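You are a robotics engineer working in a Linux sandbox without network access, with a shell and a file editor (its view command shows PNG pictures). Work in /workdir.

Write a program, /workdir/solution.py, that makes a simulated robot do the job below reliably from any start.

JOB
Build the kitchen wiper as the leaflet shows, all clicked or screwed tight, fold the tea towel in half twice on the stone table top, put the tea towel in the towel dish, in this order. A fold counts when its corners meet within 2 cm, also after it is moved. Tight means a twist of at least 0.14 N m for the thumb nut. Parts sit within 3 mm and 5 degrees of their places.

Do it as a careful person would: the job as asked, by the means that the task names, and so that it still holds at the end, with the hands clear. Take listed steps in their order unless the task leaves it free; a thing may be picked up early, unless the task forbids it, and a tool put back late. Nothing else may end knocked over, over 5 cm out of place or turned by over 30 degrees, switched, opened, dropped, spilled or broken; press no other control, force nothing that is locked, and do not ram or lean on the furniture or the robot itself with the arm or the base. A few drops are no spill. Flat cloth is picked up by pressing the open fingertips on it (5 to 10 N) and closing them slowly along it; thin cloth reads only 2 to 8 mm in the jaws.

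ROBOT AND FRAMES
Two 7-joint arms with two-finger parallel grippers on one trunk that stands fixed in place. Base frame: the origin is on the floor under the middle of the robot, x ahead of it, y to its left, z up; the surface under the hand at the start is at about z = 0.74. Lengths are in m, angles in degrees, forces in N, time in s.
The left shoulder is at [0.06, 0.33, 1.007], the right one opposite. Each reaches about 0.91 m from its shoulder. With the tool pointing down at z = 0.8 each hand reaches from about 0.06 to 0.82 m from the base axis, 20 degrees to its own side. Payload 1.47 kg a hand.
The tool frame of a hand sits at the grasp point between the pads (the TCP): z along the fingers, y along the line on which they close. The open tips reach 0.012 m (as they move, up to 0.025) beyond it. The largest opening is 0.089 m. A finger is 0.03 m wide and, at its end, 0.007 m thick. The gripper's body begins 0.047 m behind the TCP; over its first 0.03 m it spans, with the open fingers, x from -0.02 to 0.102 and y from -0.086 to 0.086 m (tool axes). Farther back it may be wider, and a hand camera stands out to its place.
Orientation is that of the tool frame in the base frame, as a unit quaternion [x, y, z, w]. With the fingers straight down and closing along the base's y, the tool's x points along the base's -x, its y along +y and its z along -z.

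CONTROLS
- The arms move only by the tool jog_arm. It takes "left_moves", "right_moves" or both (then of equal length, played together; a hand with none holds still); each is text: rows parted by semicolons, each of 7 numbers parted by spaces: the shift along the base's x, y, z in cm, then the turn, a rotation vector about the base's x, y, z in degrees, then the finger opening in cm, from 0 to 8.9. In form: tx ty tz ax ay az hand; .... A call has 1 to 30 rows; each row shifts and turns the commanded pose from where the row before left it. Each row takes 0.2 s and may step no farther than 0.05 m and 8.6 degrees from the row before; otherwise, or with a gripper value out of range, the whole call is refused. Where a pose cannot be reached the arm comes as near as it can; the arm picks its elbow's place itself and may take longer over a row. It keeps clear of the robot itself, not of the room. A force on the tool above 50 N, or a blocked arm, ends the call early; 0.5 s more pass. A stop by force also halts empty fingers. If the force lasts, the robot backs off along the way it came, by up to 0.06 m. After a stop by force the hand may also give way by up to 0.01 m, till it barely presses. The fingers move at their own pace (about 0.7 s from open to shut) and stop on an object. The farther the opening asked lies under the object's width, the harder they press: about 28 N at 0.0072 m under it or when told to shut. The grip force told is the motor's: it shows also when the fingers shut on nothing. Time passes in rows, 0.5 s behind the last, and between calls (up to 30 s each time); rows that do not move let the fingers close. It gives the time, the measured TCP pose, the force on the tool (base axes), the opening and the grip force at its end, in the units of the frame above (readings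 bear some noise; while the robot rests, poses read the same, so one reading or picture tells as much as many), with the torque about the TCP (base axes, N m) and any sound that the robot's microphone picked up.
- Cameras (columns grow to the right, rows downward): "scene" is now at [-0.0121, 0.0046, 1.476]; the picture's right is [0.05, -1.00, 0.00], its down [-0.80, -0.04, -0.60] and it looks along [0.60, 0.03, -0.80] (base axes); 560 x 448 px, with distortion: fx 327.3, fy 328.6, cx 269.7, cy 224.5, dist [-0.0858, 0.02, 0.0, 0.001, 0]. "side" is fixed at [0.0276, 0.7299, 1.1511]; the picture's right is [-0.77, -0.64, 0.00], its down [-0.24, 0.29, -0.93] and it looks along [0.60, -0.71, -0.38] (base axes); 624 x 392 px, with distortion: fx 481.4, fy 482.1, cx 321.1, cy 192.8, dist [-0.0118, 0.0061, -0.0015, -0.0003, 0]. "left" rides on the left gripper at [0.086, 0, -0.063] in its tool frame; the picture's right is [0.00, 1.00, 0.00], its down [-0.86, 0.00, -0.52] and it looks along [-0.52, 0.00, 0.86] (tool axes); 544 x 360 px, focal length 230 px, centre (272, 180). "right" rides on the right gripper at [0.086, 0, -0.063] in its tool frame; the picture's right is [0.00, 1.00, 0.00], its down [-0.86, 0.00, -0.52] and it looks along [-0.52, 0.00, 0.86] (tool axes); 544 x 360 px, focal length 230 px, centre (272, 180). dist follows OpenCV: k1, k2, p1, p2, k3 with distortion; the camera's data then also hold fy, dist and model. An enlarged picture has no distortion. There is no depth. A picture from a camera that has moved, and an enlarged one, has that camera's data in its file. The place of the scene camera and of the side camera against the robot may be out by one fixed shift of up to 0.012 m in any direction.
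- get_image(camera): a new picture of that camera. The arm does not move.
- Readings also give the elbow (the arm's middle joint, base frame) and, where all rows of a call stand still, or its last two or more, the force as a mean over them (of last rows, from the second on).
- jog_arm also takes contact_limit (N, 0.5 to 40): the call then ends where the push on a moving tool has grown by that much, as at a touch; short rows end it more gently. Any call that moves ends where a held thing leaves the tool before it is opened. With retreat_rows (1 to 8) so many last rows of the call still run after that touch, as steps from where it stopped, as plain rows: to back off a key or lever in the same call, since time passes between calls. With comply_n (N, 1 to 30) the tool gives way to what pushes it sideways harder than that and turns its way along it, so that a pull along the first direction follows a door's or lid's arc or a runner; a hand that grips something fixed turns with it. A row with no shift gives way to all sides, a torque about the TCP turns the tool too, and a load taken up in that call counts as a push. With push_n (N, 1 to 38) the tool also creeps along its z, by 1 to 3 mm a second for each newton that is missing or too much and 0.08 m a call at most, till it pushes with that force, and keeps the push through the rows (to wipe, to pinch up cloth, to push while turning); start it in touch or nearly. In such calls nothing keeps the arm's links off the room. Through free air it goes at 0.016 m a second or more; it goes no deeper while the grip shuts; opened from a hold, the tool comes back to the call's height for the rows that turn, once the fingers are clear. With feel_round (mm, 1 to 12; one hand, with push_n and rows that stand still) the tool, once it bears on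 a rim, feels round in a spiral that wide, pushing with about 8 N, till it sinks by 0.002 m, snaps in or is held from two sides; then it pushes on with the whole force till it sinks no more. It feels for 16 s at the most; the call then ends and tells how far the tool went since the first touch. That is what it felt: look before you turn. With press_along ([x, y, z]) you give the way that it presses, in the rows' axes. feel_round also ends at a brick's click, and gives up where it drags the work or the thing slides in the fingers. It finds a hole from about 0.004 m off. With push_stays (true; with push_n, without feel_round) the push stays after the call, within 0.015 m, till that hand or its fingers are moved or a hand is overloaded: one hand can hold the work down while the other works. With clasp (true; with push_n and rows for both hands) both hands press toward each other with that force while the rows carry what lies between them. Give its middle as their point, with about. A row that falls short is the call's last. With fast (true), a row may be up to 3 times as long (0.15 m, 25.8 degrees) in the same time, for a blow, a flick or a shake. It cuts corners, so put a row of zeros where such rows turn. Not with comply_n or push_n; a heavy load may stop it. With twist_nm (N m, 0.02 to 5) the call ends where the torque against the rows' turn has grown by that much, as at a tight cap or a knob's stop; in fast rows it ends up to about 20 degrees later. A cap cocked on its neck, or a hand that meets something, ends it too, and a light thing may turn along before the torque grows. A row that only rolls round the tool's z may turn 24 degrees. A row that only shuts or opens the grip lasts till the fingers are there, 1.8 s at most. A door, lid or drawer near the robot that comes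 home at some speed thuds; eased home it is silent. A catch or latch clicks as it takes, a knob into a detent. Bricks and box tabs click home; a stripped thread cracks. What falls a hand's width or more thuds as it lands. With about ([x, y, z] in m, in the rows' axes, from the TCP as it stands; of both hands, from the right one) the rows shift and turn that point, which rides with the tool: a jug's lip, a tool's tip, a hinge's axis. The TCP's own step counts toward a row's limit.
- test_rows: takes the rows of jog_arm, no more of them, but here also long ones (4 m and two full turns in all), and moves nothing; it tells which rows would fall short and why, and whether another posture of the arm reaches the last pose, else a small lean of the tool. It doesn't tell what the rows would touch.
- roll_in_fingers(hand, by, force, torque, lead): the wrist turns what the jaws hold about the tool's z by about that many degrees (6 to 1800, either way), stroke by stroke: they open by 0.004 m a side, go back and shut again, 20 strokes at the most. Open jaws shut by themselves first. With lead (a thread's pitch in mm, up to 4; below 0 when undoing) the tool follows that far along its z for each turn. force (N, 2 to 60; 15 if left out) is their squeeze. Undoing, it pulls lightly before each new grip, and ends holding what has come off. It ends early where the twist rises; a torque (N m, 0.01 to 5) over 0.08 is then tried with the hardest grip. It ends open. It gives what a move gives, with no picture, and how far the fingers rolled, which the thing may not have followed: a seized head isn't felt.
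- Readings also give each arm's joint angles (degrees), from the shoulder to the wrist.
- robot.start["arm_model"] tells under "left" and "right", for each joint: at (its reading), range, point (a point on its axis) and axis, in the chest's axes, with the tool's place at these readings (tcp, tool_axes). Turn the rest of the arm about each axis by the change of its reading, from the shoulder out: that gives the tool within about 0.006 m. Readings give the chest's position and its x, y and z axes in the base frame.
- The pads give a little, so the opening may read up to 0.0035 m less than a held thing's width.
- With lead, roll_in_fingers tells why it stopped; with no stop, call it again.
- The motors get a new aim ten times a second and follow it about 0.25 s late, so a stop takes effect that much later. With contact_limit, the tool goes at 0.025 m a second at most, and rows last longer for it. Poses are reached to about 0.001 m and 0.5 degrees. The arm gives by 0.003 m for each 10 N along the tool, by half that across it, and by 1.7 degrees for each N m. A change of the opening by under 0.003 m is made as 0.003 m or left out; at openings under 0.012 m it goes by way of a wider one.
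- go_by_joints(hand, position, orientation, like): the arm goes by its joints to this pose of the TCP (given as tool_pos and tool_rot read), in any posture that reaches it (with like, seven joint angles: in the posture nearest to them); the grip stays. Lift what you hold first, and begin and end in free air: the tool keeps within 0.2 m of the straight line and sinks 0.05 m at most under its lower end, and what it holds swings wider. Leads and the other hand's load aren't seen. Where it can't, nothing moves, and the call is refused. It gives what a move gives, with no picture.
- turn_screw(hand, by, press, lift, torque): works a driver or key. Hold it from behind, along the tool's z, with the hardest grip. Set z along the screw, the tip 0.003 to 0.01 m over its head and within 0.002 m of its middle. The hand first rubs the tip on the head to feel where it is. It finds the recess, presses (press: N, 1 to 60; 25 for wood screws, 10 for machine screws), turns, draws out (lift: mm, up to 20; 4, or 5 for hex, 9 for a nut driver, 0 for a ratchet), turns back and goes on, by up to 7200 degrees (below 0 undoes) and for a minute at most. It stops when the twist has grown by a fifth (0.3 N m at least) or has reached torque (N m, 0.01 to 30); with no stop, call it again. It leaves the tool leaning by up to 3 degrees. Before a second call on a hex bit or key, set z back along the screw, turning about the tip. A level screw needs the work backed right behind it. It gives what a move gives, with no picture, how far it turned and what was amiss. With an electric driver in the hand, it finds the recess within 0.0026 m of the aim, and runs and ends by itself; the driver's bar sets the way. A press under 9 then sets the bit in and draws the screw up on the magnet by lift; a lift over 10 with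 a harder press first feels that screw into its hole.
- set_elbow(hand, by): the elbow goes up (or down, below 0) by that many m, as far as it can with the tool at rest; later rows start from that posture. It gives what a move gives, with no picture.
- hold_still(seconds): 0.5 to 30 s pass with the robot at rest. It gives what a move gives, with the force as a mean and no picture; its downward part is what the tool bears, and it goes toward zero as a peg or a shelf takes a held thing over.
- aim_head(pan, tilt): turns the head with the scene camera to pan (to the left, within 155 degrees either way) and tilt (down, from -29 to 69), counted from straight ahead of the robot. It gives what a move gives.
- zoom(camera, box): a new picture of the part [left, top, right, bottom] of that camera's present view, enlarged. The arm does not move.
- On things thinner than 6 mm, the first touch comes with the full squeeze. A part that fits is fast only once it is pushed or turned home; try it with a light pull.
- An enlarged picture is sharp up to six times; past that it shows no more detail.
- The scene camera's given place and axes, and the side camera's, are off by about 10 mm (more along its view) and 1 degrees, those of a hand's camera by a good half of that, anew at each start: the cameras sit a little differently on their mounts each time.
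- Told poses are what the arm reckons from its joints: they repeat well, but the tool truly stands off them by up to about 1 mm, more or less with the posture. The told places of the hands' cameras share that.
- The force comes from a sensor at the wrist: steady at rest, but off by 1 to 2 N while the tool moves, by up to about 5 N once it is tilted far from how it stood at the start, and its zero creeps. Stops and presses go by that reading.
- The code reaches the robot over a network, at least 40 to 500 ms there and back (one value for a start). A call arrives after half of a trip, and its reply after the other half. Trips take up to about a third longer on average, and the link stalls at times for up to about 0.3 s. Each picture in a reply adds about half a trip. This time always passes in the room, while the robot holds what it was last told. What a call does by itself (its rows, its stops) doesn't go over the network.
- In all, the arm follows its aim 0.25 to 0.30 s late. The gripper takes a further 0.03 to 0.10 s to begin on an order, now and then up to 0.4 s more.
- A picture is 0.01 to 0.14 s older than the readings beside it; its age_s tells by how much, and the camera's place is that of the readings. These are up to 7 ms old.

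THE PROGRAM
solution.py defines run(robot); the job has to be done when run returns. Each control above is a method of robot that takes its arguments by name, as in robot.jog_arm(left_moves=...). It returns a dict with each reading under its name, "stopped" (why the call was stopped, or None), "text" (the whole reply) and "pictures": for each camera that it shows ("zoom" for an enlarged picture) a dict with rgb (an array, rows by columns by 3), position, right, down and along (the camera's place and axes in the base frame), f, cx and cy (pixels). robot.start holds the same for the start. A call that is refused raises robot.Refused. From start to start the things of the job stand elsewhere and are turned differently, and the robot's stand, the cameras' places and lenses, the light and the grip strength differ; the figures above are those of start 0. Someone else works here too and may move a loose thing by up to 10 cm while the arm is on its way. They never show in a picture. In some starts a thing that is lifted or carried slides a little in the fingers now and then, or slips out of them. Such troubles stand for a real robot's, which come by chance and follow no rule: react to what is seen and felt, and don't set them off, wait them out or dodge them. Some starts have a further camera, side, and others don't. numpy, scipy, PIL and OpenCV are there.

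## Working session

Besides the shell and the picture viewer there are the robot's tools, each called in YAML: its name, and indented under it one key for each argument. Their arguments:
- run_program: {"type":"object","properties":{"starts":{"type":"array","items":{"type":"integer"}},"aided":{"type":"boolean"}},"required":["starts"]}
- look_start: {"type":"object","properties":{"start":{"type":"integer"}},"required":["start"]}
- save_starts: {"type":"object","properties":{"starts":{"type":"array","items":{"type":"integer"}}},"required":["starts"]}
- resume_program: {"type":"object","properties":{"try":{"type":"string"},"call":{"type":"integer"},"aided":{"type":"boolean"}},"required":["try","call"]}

Start 0 reads:
time_s: 0.0
left_tool_pos: [0.3687, 0.1322, 1.0824]
left_tool_rot: [0.0, 1.0, 0.0, 0.0]
left_contact_force: [0.0, 0.0, 0.0]
left_torque: [0.0, 0.0, 0.0]
left_grip_width: 0.0888
left_finger_force: 0.1
left_joint angles: [61.1, -23.8, -22.5, 119.1, -8.9, 83.1, -138.6]
left_elbow: [0.042, 0.404, 1.2949]
right_tool_pos: [0.418, -0.1993, 1.0842]
right_tool_rot: [0.0, 1.0, 0.0, 0.0]
right_contact_force: [0.0, 0.0, 0.0]
right_torque: [0.0, 0.0, 0.0]
right_grip_width: 0.0888
right_finger_force: 0.0
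right_joint angles: [82.4, -31.3, -46.7, 115.6, -22.2, 87.2, -138.7]
right_elbow: [0.0821, -0.4551, 1.2759]
chest position: [-0.0001, -0.0, 1.007]
chest axes: [[1.0, -0.0002, 0.0], [0.0002, 1.0, 0.0], [0.0, 0.0, 1.0]]
head pan, tilt: [2.9, 53.3]
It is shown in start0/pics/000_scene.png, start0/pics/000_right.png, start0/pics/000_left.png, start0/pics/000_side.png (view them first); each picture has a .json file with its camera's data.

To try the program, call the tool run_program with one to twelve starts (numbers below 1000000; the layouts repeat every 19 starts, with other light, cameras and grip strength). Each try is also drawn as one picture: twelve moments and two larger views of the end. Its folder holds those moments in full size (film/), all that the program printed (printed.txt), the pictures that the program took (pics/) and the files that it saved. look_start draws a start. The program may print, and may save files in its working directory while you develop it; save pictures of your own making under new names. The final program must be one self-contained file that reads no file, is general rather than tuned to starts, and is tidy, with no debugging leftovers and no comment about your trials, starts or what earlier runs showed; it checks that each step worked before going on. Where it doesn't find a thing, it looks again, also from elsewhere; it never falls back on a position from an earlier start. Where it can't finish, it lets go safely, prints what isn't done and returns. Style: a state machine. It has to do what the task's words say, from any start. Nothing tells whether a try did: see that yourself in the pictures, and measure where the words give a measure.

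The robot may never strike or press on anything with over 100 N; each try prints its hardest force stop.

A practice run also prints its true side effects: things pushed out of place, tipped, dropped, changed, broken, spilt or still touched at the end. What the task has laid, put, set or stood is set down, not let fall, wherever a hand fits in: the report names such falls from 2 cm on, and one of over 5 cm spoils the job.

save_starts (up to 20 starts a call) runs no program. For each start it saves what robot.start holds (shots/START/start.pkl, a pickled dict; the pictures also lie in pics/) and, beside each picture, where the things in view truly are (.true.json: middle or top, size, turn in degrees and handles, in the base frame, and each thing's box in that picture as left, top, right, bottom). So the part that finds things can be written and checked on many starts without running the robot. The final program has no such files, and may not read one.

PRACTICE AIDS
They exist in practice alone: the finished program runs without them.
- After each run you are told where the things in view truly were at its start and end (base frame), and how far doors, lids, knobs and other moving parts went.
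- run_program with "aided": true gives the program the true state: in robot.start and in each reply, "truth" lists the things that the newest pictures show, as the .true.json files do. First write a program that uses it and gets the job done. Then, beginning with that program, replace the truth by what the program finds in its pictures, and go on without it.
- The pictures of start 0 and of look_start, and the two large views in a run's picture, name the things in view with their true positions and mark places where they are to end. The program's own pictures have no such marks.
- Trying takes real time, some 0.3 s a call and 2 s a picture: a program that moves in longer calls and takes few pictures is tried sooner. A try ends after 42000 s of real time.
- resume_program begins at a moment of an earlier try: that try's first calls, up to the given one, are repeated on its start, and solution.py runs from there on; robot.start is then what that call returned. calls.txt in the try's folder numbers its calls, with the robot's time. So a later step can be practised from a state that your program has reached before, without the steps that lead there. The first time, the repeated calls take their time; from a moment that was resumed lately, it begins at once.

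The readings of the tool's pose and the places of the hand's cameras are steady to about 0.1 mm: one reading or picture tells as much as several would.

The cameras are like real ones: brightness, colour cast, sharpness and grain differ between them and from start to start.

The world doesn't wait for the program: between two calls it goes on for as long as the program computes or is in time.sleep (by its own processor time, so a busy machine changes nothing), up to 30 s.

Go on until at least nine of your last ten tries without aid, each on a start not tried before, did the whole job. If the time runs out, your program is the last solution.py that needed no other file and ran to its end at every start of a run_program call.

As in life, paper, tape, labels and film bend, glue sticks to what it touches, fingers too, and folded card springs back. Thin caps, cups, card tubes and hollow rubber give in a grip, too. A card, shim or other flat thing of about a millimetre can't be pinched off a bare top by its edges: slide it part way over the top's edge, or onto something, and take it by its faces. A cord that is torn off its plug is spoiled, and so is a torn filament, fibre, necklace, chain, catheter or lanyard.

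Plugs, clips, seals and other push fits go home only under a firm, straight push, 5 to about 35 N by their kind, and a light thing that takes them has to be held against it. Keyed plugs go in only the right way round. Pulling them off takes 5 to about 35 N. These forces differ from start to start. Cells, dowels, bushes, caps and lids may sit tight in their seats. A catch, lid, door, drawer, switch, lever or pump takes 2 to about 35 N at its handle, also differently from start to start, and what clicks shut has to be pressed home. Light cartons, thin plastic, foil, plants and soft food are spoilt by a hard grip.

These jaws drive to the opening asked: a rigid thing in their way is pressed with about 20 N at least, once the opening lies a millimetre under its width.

```bash
cd /workdir; ls -laR . | head -50; for f in start0/pics/*.json; do echo $f; cat $f; echo; done; nproc; free -g; python3 -V; pip list 2>/dev/null
```

```text
.:
total 16
drwxr-xr-x  4 agent agent 4096 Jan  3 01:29 .
drwxr-xr-x 22 root  root  4096 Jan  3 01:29 ..
drwxr-xr-x  2 agent agent 4096 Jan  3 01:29 pics
drwxr-xr-x  3 agent agent 4096 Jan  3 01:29 start0

./pics:
total 8
drwxr-xr-x 2 agent agent 4096 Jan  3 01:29 .
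drwxr-xr-x 4 agent agent 4096 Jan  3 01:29 ..

./start0:
total 12
drwxr-xr-x 3 agent agent 4096 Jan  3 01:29 .
drwxr-xr-x 4 agent agent 4096 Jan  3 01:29 ..
drwxr-xr-x 2 agent agent 4096 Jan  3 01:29 pics

./start0/pics:
total 1208
drwxr-xr-x 2 agent agent   4096 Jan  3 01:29 .
drwxr-xr-x 3 agent agent   4096 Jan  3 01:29 ..
-rw-r--r-- 1 agent agent    196 Jan  1  1970 000_left.json
-rw-r--r-- 1 agent agent 259606 Jan  1  1970 000_left.png
-rw-r--r-- 1 agent agent    194 Jan  1  1970 000_right.json
-rw-r--r-- 1 agent agent 254936 Jan  1  1970 000_right.png
-rw-r--r-- 1 agent agent    270 Jan  1  1970 000_scene.json
-rw-r--r-- 1 agent agent 345831 Jan  1  1970 000_scene.png
-rw-r--r-- 1 agent agent    279 Jan  1  1970 000_side.json
-rw-r--r-- 1 agent agent 343399 Jan  1  1970 000_side.png
start0/pics/000_left.json
{"position": [0.2834, 0.1315, 1.1464], "right": [-0.0006, 1.0, -0.0001], "down": [0.8565, 0.0005, 0.5161], "along": [0.5162, 0.0003, -0.8565], "f": 230.0, "cx": 272.0, "cy": 180.0, "age_s": 0.031}
start0/pics/000_right.json
{"position": [0.3309, -0.1987, 1.1483], "right": [0.0005, 1.0, -0.0008], "down": [0.8564, 0.0, 0.5163], "along": [0.5163, -0.0009, -0.8564], "f": 230.0, "cx": 272.0, "cy": 180.0, "age_s": 0.034}
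start0/pics/000_scene.json
{"position": [-0.0121, 0.0046, 1.476], "right": [0.0504, -0.9987, 0.0], "down": [-0.8011, -0.0404, -0.5972], "along": [0.5964, 0.0301, -0.8021], "f": 327.3, "cx": 269.7, "cy": 224.5, "fy": 328.6, "dist": [-0.0858, 0.02, 0.0, 0.001, 0], "model": "radial", "age_s": 0.031}
start0/pics/000_side.json
{"position": [0.0276, 0.7299, 1.1511], "right": [-0.7656, -0.6433, 0.0], "down": [-0.2416, 0.2875, -0.9268], "along": [0.5962, -0.7096, -0.3755], "f": 481.4, "cx": 321.1, "cy": 192.8, "fy": 482.1, "dist": [-0.0118, 0.0061, -0.0015, -0.0003, 0], "model": "radial", "age_s": 0.049}
2
               total        used        free      shared  buff/cache   available
Mem:               3           0           3           0           0           3
Swap:              0           0           0
Python 3.13.15
```

View /workdir/start0/pics/000_scene.png

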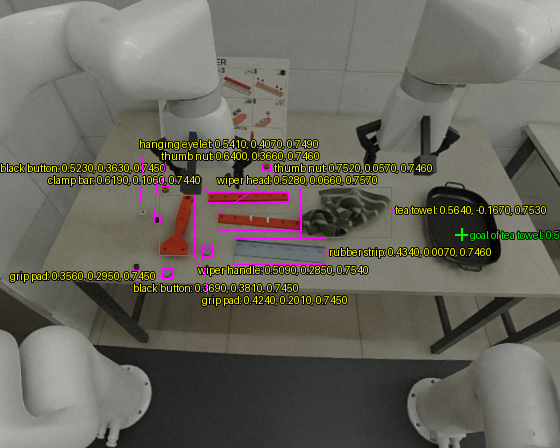

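View /workdir/start0/pics/000_right.png

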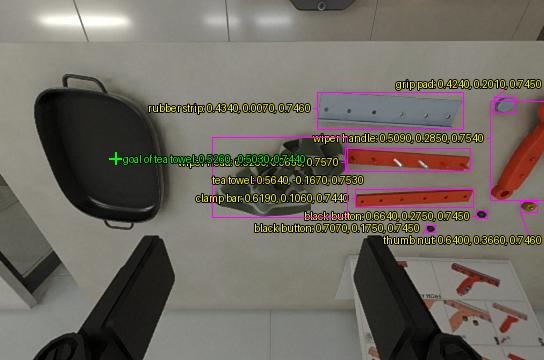

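View /workdir/start0/pics/000_left.png

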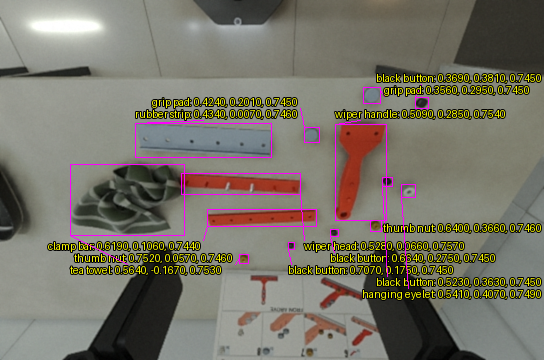

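View /workdir/start0/pics/000_side.png

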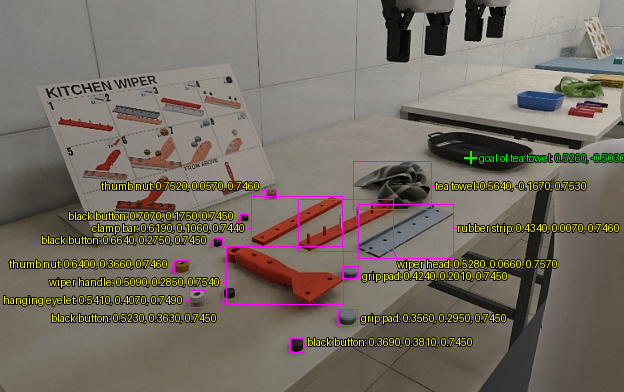

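save_starts:
  starts: [0,1,2,3,4,5,6,7,8,9,10,11,12,13,14,15,16,17,18]

```text
shots/0: start.pkl, pics/000_scene.true.json, pics/000_right.true.json, pics/000_left.true.json, pics/000_side.true.json
shots/1: start.pkl, pics/000_scene.true.json, pics/000_right.true.json, pics/000_left.true.json, pics/000_side.true.json
shots/2: start.pkl, pics/000_scene.true.json, pics/000_right.true.json, pics/000_left.true.json, pics/000_side.true.json
shots/3: start.pkl, pics/000_scene.true.json, pics/000_right.true.json, pics/000_left.true.json, pics/000_side.true.json
shots/4: start.pkl, pics/000_scene.true.json, pics/000_right.true.json, pics/000_left.true.json, pics/000_side.true.json
shots/5: start.pkl, pics/000_scene.true.json, pics/000_right.true.json, pics/000_left.true.json, pics/000_side.true.json
shots/6: start.pkl, pics/000_scene.true.json, pics/000_right.true.json, pics/000_left.true.json, pics/000_side.true.json
shots/7: start.pkl, pics/000_scene.true.json, pics/000_right.true.json, pics/000_left.true.json, pics/000_side.true.json
shots/8: start.pkl, pics/000_scene.true.json, pics/000_right.true.json, pics/000_left.true.json, pics/000_side.true.json
shots/9: start.pkl, pics/000_scene.true.json, pics/000_right.true.json, pics/000_left.true.json, pics/000_side.true.json
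shots/10: start.pkl, pics/000_scene.true.json, pics/000_right.true.json, pics/000_left.true.json, pics/000_side.true.json
shots/11: start.pkl, pics/000_scene.true.json, pics/000_right.true.json, pics/000_left.true.json, pics/000_side.true.json
shots/12: start.pkl, pics/000_scene.true.json, pics/000_right.true.json, pics/000_left.true.json, pics/000_side.true.json
shots/13: start.pkl, pics/000_scene.true.json, pics/000_right.true.json, pics/000_left.true.json, pics/000_side.true.json
shots/14: start.pkl, pics/000_scene.true.json, pics/000_right.true.json, pics/000_left.true.json, pics/000_side.true.json
shots/15: start.pkl, pics/000_scene.true.json, pics/000_right.true.json, pics/000_left.true.json, pics/000_side.true.json
shots/16: start.pkl, pics/000_scene.true.json, pics/000_right.true.json, pics/000_left.true.json, pics/000_side.true.json
shots/17: start.pkl, pics/000_scene.true.json, pics/000_right.true.json, pics/000_left.true.json, pics/000_side.true.json
shots/18: start.pkl, pics/000_scene.true.json, pics/000_right.true.json, pics/000_left.true.json, pics/000_side.true.json
```

```bash
cd /workdir; python3 -c "
import numpy, scipy, PIL, cv2
print(numpy.__version__, scipy.__version__, PIL.__version__, cv2.__version__)
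"; python3 -c "import matplotlib" ; python3 -c "import sklearn"; python3 -c "import torch"; which gcc g++
```

```text
2.3.5 1.16.1 12.3.0 4.12.0Traceback (most recent call last):
  File "<string>", line 1, in <module>
    import matplotlib
ModuleNotFoundError: No module named 'matplotlib'
Traceback (most recent call last):
  File "<string>", line 1, in <module>
    import sklearn
ModuleNotFoundError: No module named 'sklearn'
Traceback (most recent call last):
  File "<string>", line 1, in <module>
    import torch
ModuleNotFoundError: No module named 'torch'
which: no gcc in (/usr/local/sbin:/usr/local/bin:/usr/sbin:/usr/bin:/sbin:/bin)
which: no g++ in (/usr/local/sbin:/usr/local/bin:/usr/sbin:/usr/bin:/sbin:/bin)
```

```bash
cd /workdir; ls shots/0/pics; cat shots/0/pics/000_scene.true.json; echo; python3 -c "
import pickle
d=pickle.load(open('shots/0/start.pkl','rb'))
for k,v in d.items():
    if k=='pictures':
        for c,p in v.items(): print(c,{a:(b.shape if a=='rgb' else b) for a,b in p.items()})
    else: print(k,':',v)
"
python3 -c "
from PIL import Image
ims=[Image.open(f'shots/{i}/pics/000_scene.png') for i in range(19)]
print([i.size for i in ims])
for k in range(0,19,6):
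    W=Image.new('RGB',(560*3,448*2))
    for j,im in enumerate(ims[k:k+6]): W.paste(im,(560*(j%3),448*(j//3)))
    W.save(f'pics/m{k}.png')
"
```

```text
000_left.json
000_left.png
000_left.true.json
000_right.json
000_right.png
000_right.true.json
000_scene.json
000_scene.png
000_scene.true.json
000_side.json
000_side.png
000_side.true.json
{"time_s": 0.0, "things": [{"name": "wiper head", "centre": [0.528, 0.066, 0.757], "size": [0.24, 0.03, 0.034], "yaw": -94.0, "tilt": 0, "foot_top_z": [0.74, 0.774], "box": [217, 213, 301, 230]}, {"name": "rubber strip", "centre": [0.434, 0.007, 0.746], "size": [0.241, 0.048, 0.011], "yaw": -94.0, "tilt": 0, "foot_top_z": [0.74, 0.751], "box": [233, 238, 325, 264]}, {"name": "clamp bar", "centre": [0.619, 0.106, 0.744], "size": [0.24, 0.029, 0.008], "yaw": -87.0, "tilt": 0, "foot_top_z": [0.74, 0.748], "box": [207, 192, 288, 202]}, {"name": "wiper handle", "centre": [0.509, 0.285, 0.754], "size": [0.074, 0.217, 0.029], "yaw": -90.0, "tilt": 0, "foot_top_z": [0.74, 0.769], "box": [159, 195, 194, 255]}, {"name": "black button", "centre": [0.369, 0.381, 0.745], "size": [0.016, 0.016, 0.011], "yaw": -173.0, "tilt": 0, "foot_top_z": [0.74, 0.751], "box": [133, 263, 139, 270]}, {"name": "black button", "centre": [0.664, 0.275, 0.745], "size": [0.016, 0.016, 0.011], "yaw": 106.0, "tilt": 0, "foot_top_z": [0.74, 0.751]}, {"name": "black button", "centre": [0.707, 0.175, 0.745], "size": [0.016, 0.016, 0.011], "yaw": 51.0, "tilt": 0, "foot_top_z": [0.74, 0.751]}, {"name": "black button", "centre": [0.523, 0.363, 0.745], "size": [0.016, 0.016, 0.011], "yaw": 169.0, "tilt": 0, "foot_top_z": [0.74, 0.751], "box": [154, 216, 160, 223]}, {"name": "thumb nut", "centre": [0.752, 0.057, 0.746], "size": [0.022, 0.022, 0.012], "yaw": -149.0, "tilt": 0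, "foot_top_z": [0.74, 0.752], "box": [262, 163, 270, 170]}, {"name": "thumb nut", "centre": [0.64, 0.366, 0.746], "size": [0.022, 0.022, 0.012], "yaw": -103.0, "tilt": 0, "foot_top_z": [0.74, 0.752], "box": [161, 186, 169, 193]}, {"name": "grip pad", "centre": [0.424, 0.201, 0.745], "size": [0.025, 0.025, 0.01], "yaw": 94.0, "tilt": 0, "foot_top_z": [0.74, 0.75], "box": [202, 246, 212, 256]}, {"name": "grip pad", "centre": [0.356, 0.295, 0.745], "size": [0.025, 0.025, 0.01], "yaw": 170.0, "tilt": 0, "foot_top_z": [0.74, 0.75], "box": [162, 268, 172, 278]}, {"name": "hanging eyelet", "centre": [0.541, 0.407, 0.749], "size": [0.022, 0.021, 0.018], "yaw": 43.0, "tilt": 0, "foot_top_z": [0.74, 0.758], "box": [139, 209, 147, 217]}, {"name": "tea towel", "centre": [0.564, -0.167, 0.753], "corners": [[0.672, -0.218, 0.741], [0.543, -0.051, 0.752], [0.486, -0.074, 0.742], [0.617, -0.323, 0.741]], "top_z": 0.786, "own_corners": [[0.527, -0.095, 0.741], [0.486, -0.145, 0.741], [0.627, -0.311, 0.741], [0.654, -0.108, 0.741]], "lies_open": 0.36, "box": [300, 187, 391, 237]}, {"name": "stone table top", "top": [0.69, -0.05, 0.74], "size": [1.38, 0.7], "yaw": -90.0}, {"name": "towel dish", "top": [0.526, -0.503, 0.744], "size": [0.164, 0.23], "yaw": -99.0}]}
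stopped : None
text : time_s: 0.0
left_tool_pos: [0.3687, 0.1322, 1.0824]
left_tool_rot: [0.0, 1.0, 0.0, 0.0]
left_contact_force: [0.0, 0.0, 0.0]
left_torque: [0.0, 0.0, 0.0]
left_grip_width: 0.0888
left_finger_force: 0.1
left_joint angles: [61.1, -23.8, -22.5, 119.1, -8.9, 83.1, -138.6]
left_elbow: [0.042, 0.404, 1.2949]
right_tool_pos: [0.418, -0.1993, 1.0842]
right_tool_rot: [0.0, 1.0, 0.0, 0.0]
right_contact_force: [0.0, 0.0, 0.0]
right_torque: [0.0, 0.0, 0.0]
right_grip_width: 0.0888
right_finger_force: 0.0
right_joint angles: [82.4, -31.3, -46.7, 115.6, -22.2, 87.2, -138.7]
right_elbow: [0.0821, -0.4551, 1.2759]
chest position: [-0.0001, -0.0, 1.007]
chest axes: [[1.0, -0.0002, 0.0], [0.0002, 1.0, 0.0], [0.0, 0.0, 1.0]]
head pan, tilt: [2.9, 53.3]
time_s : 0.0
left_tool_pos : [0.3687, 0.1322, 1.0824]
left_tool_rot : [0.0, 1.0, 0.0, 0.0]
left_contact_force : [0.0, 0.0, 0.0]
left_torque : [0.0, 0.0, 0.0]
left_grip_width : 0.0888
left_finger_force : 0.1
left_joint angles : [61.1, -23.8, -22.5, 119.1, -8.9, 83.1, -138.6]
left_elbow : [0.042, 0.404, 1.2949]
right_tool_pos : [0.418, -0.1993, 1.0842]
right_tool_rot : [0.0, 1.0, 0.0, 0.0]
right_contact_force : [0.0, 0.0, 0.0]
right_torque : [0.0, 0.0, 0.0]
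right_grip_width : 0.0888
right_finger_force : 0.0
right_joint angles : [82.4, -31.3, -46.7, 115.6, -22.2, 87.2, -138.7]
right_elbow : [0.0821, -0.4551, 1.2759]
chest position : [-0.0001, -0.0, 1.007]
chest axes : [[1.0, -0.0002, 0.0], [0.0002, 1.0, 0.0], [0.0, 0.0, 1.0]]
head pan, tilt : [2.9, 53.3]
scene {'position': array([-0.0121,  0.0046,  1.476 ]), 'right': array([ 0.0504, -0.9987,  0.    ]), 'down': array([-0.8011, -0.0404, -0.5972]), 'along': array([ 0.5964,  0.0301, -0.8021]), 'f': 327.3, 'cx': 269.7, 'cy': 224.5, 'fy': 328.6, 'dist': array([-0.0858,  0.02  ,  0.    ,  0.001 ,  0.    ]), 'model': 'radial', 'age_s': 0.031, 'rgb': (448, 560, 3)}
right {'position': array([ 0.3309, -0.1987,  1.1483]), 'right': array([ 5.e-04,  1.e+00, -8.e-04]), 'down': array([0.8564, 0.    , 0.5163]), 'along': array([ 0.5163, -0.0009, -0.8564]), 'f': 230.0, 'cx': 272.0, 'cy': 180.0, 'age_s': 0.034, 'rgb': (360, 544, 3)}
left {'position': array([0.2834, 0.1315, 1.1464]), 'right': array([-6.e-04,  1.e+00, -1.e-04]), 'down': array([8.565e-01, 5.000e-04, 5.161e-01]), 'along': array([ 5.162e-01,  3.000e-04, -8.565e-01]), 'f': 230.0, 'cx': 272.0, 'cy': 180.0, 'age_s': 0.031, 'rgb': (360, 544, 3)}
side {'position': array([0.0276, 0.7299, 1.1511]), 'right': array([-0.7656, -0.6433,  0.    ]), 'down': array([-0.2416,  0.2875, -0.9268]), 'along': array([ 0.5962, -0.7096, -0.3755]), 'f': 481.4, 'cx': 321.1, 'cy': 192.8, 'fy': 482.1, 'dist': array([-0.0118,  0.0061, -0.0015, -0.0003,  0.    ]), 'model': 'radial', 'age_s': 0.049, 'rgb': (392, 624, 3)}
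arm_model : {'left': {'at': [61.12, -23.8, -22.54, 119.15, -8.94, 83.12, -138.56], 'range': [[-175.0, 175.0], [-116.0, 118.0], [-175.0, 175.0], [-3.0, 181.0], [-175.0, 175.0], [-95.0, 178.0], [-175.0, 175.0]], 'point': [[0.06, 0.33, 0.0], [0.06, 0.33, 0.0], [0.0029, 0.4335, 0.2681], [0.0419, 0.4044, 0.2877], [0.3119, 0.1825, 0.3225], [0.3119, 0.1825, 0.3225], [0.3688, 0.1322, 0.2254]], 'axis': [[0.0, 0.0, -1.0], [0.8756, 0.483, 0.0], [0.1949, -0.3533, -0.915], [0.6393, 0.7532, -0.1547], [-0.7446, 0.6566, 0.1202], [0.6614, 0.75, -0.0003], [0.0005, 0.0, 1.0]], 'slides': [False, False, False, False, False, False, False], 'tcp': [0.3687, 0.1322, 0.0756], 'tool_axes': [[-1.0, -0.0007, 0.0005], [-0.0007, 1.0, 0.0], [-0.0005, 0.0, -1.0]]}, 'right': {'at': [82.39, -31.25, -46.73, 115.59, -22.23, 87.25, -138.7], 'range': [[-175.0, 175.0], [-116.0, 118.0], [-175.0, 175.0], [-3.0, 181.0], [-175.0, 175.0], [-95.0, 178.0], [-175.0, 175.0]], 'point': [[0.06, -0.33, 0.0], [0.06, -0.33, 0.0], [0.0399, -0.4807, 0.2505], [0.0818, -0.4552, 0.2692], [0.3609, -0.2493, 0.3242], [0.3609, -0.2493, 0.3242], [0.4179, -0.1992, 0.2271]], 'axis': [[0.0, 0.0, 1.0], [-0.9912, 0.1324, 0.0], [-0.0687, -0.5142, 0.8549], [-0.597, 0.7078, 0.3778], [0.7506, 0.659, -0.0486], [-0.6598, 0.7515, -0.0001], [-0.0004, -0.0004, -1.0]], 'slides': [False, False, False, False, False, False, False], 'tcp': [0.4179, -0.1992, 0.0773], 'tool_axes': [[-1.0, 0.0003, 0.0004], [0.0003, 1.0, -0.0004], [-0.0004, -0.0004, -1.0]]}}
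[(560, 448), (560, 448), (560, 448), (560, 448), (560, 448), (560, 448), (560, 448), (560, 448), (560, 448), (560, 448), (560, 448), (560, 448), (560, 448), (560, 448), (560, 448), (560, 448), (560, 448), (560, 448), (560, 448)]
```

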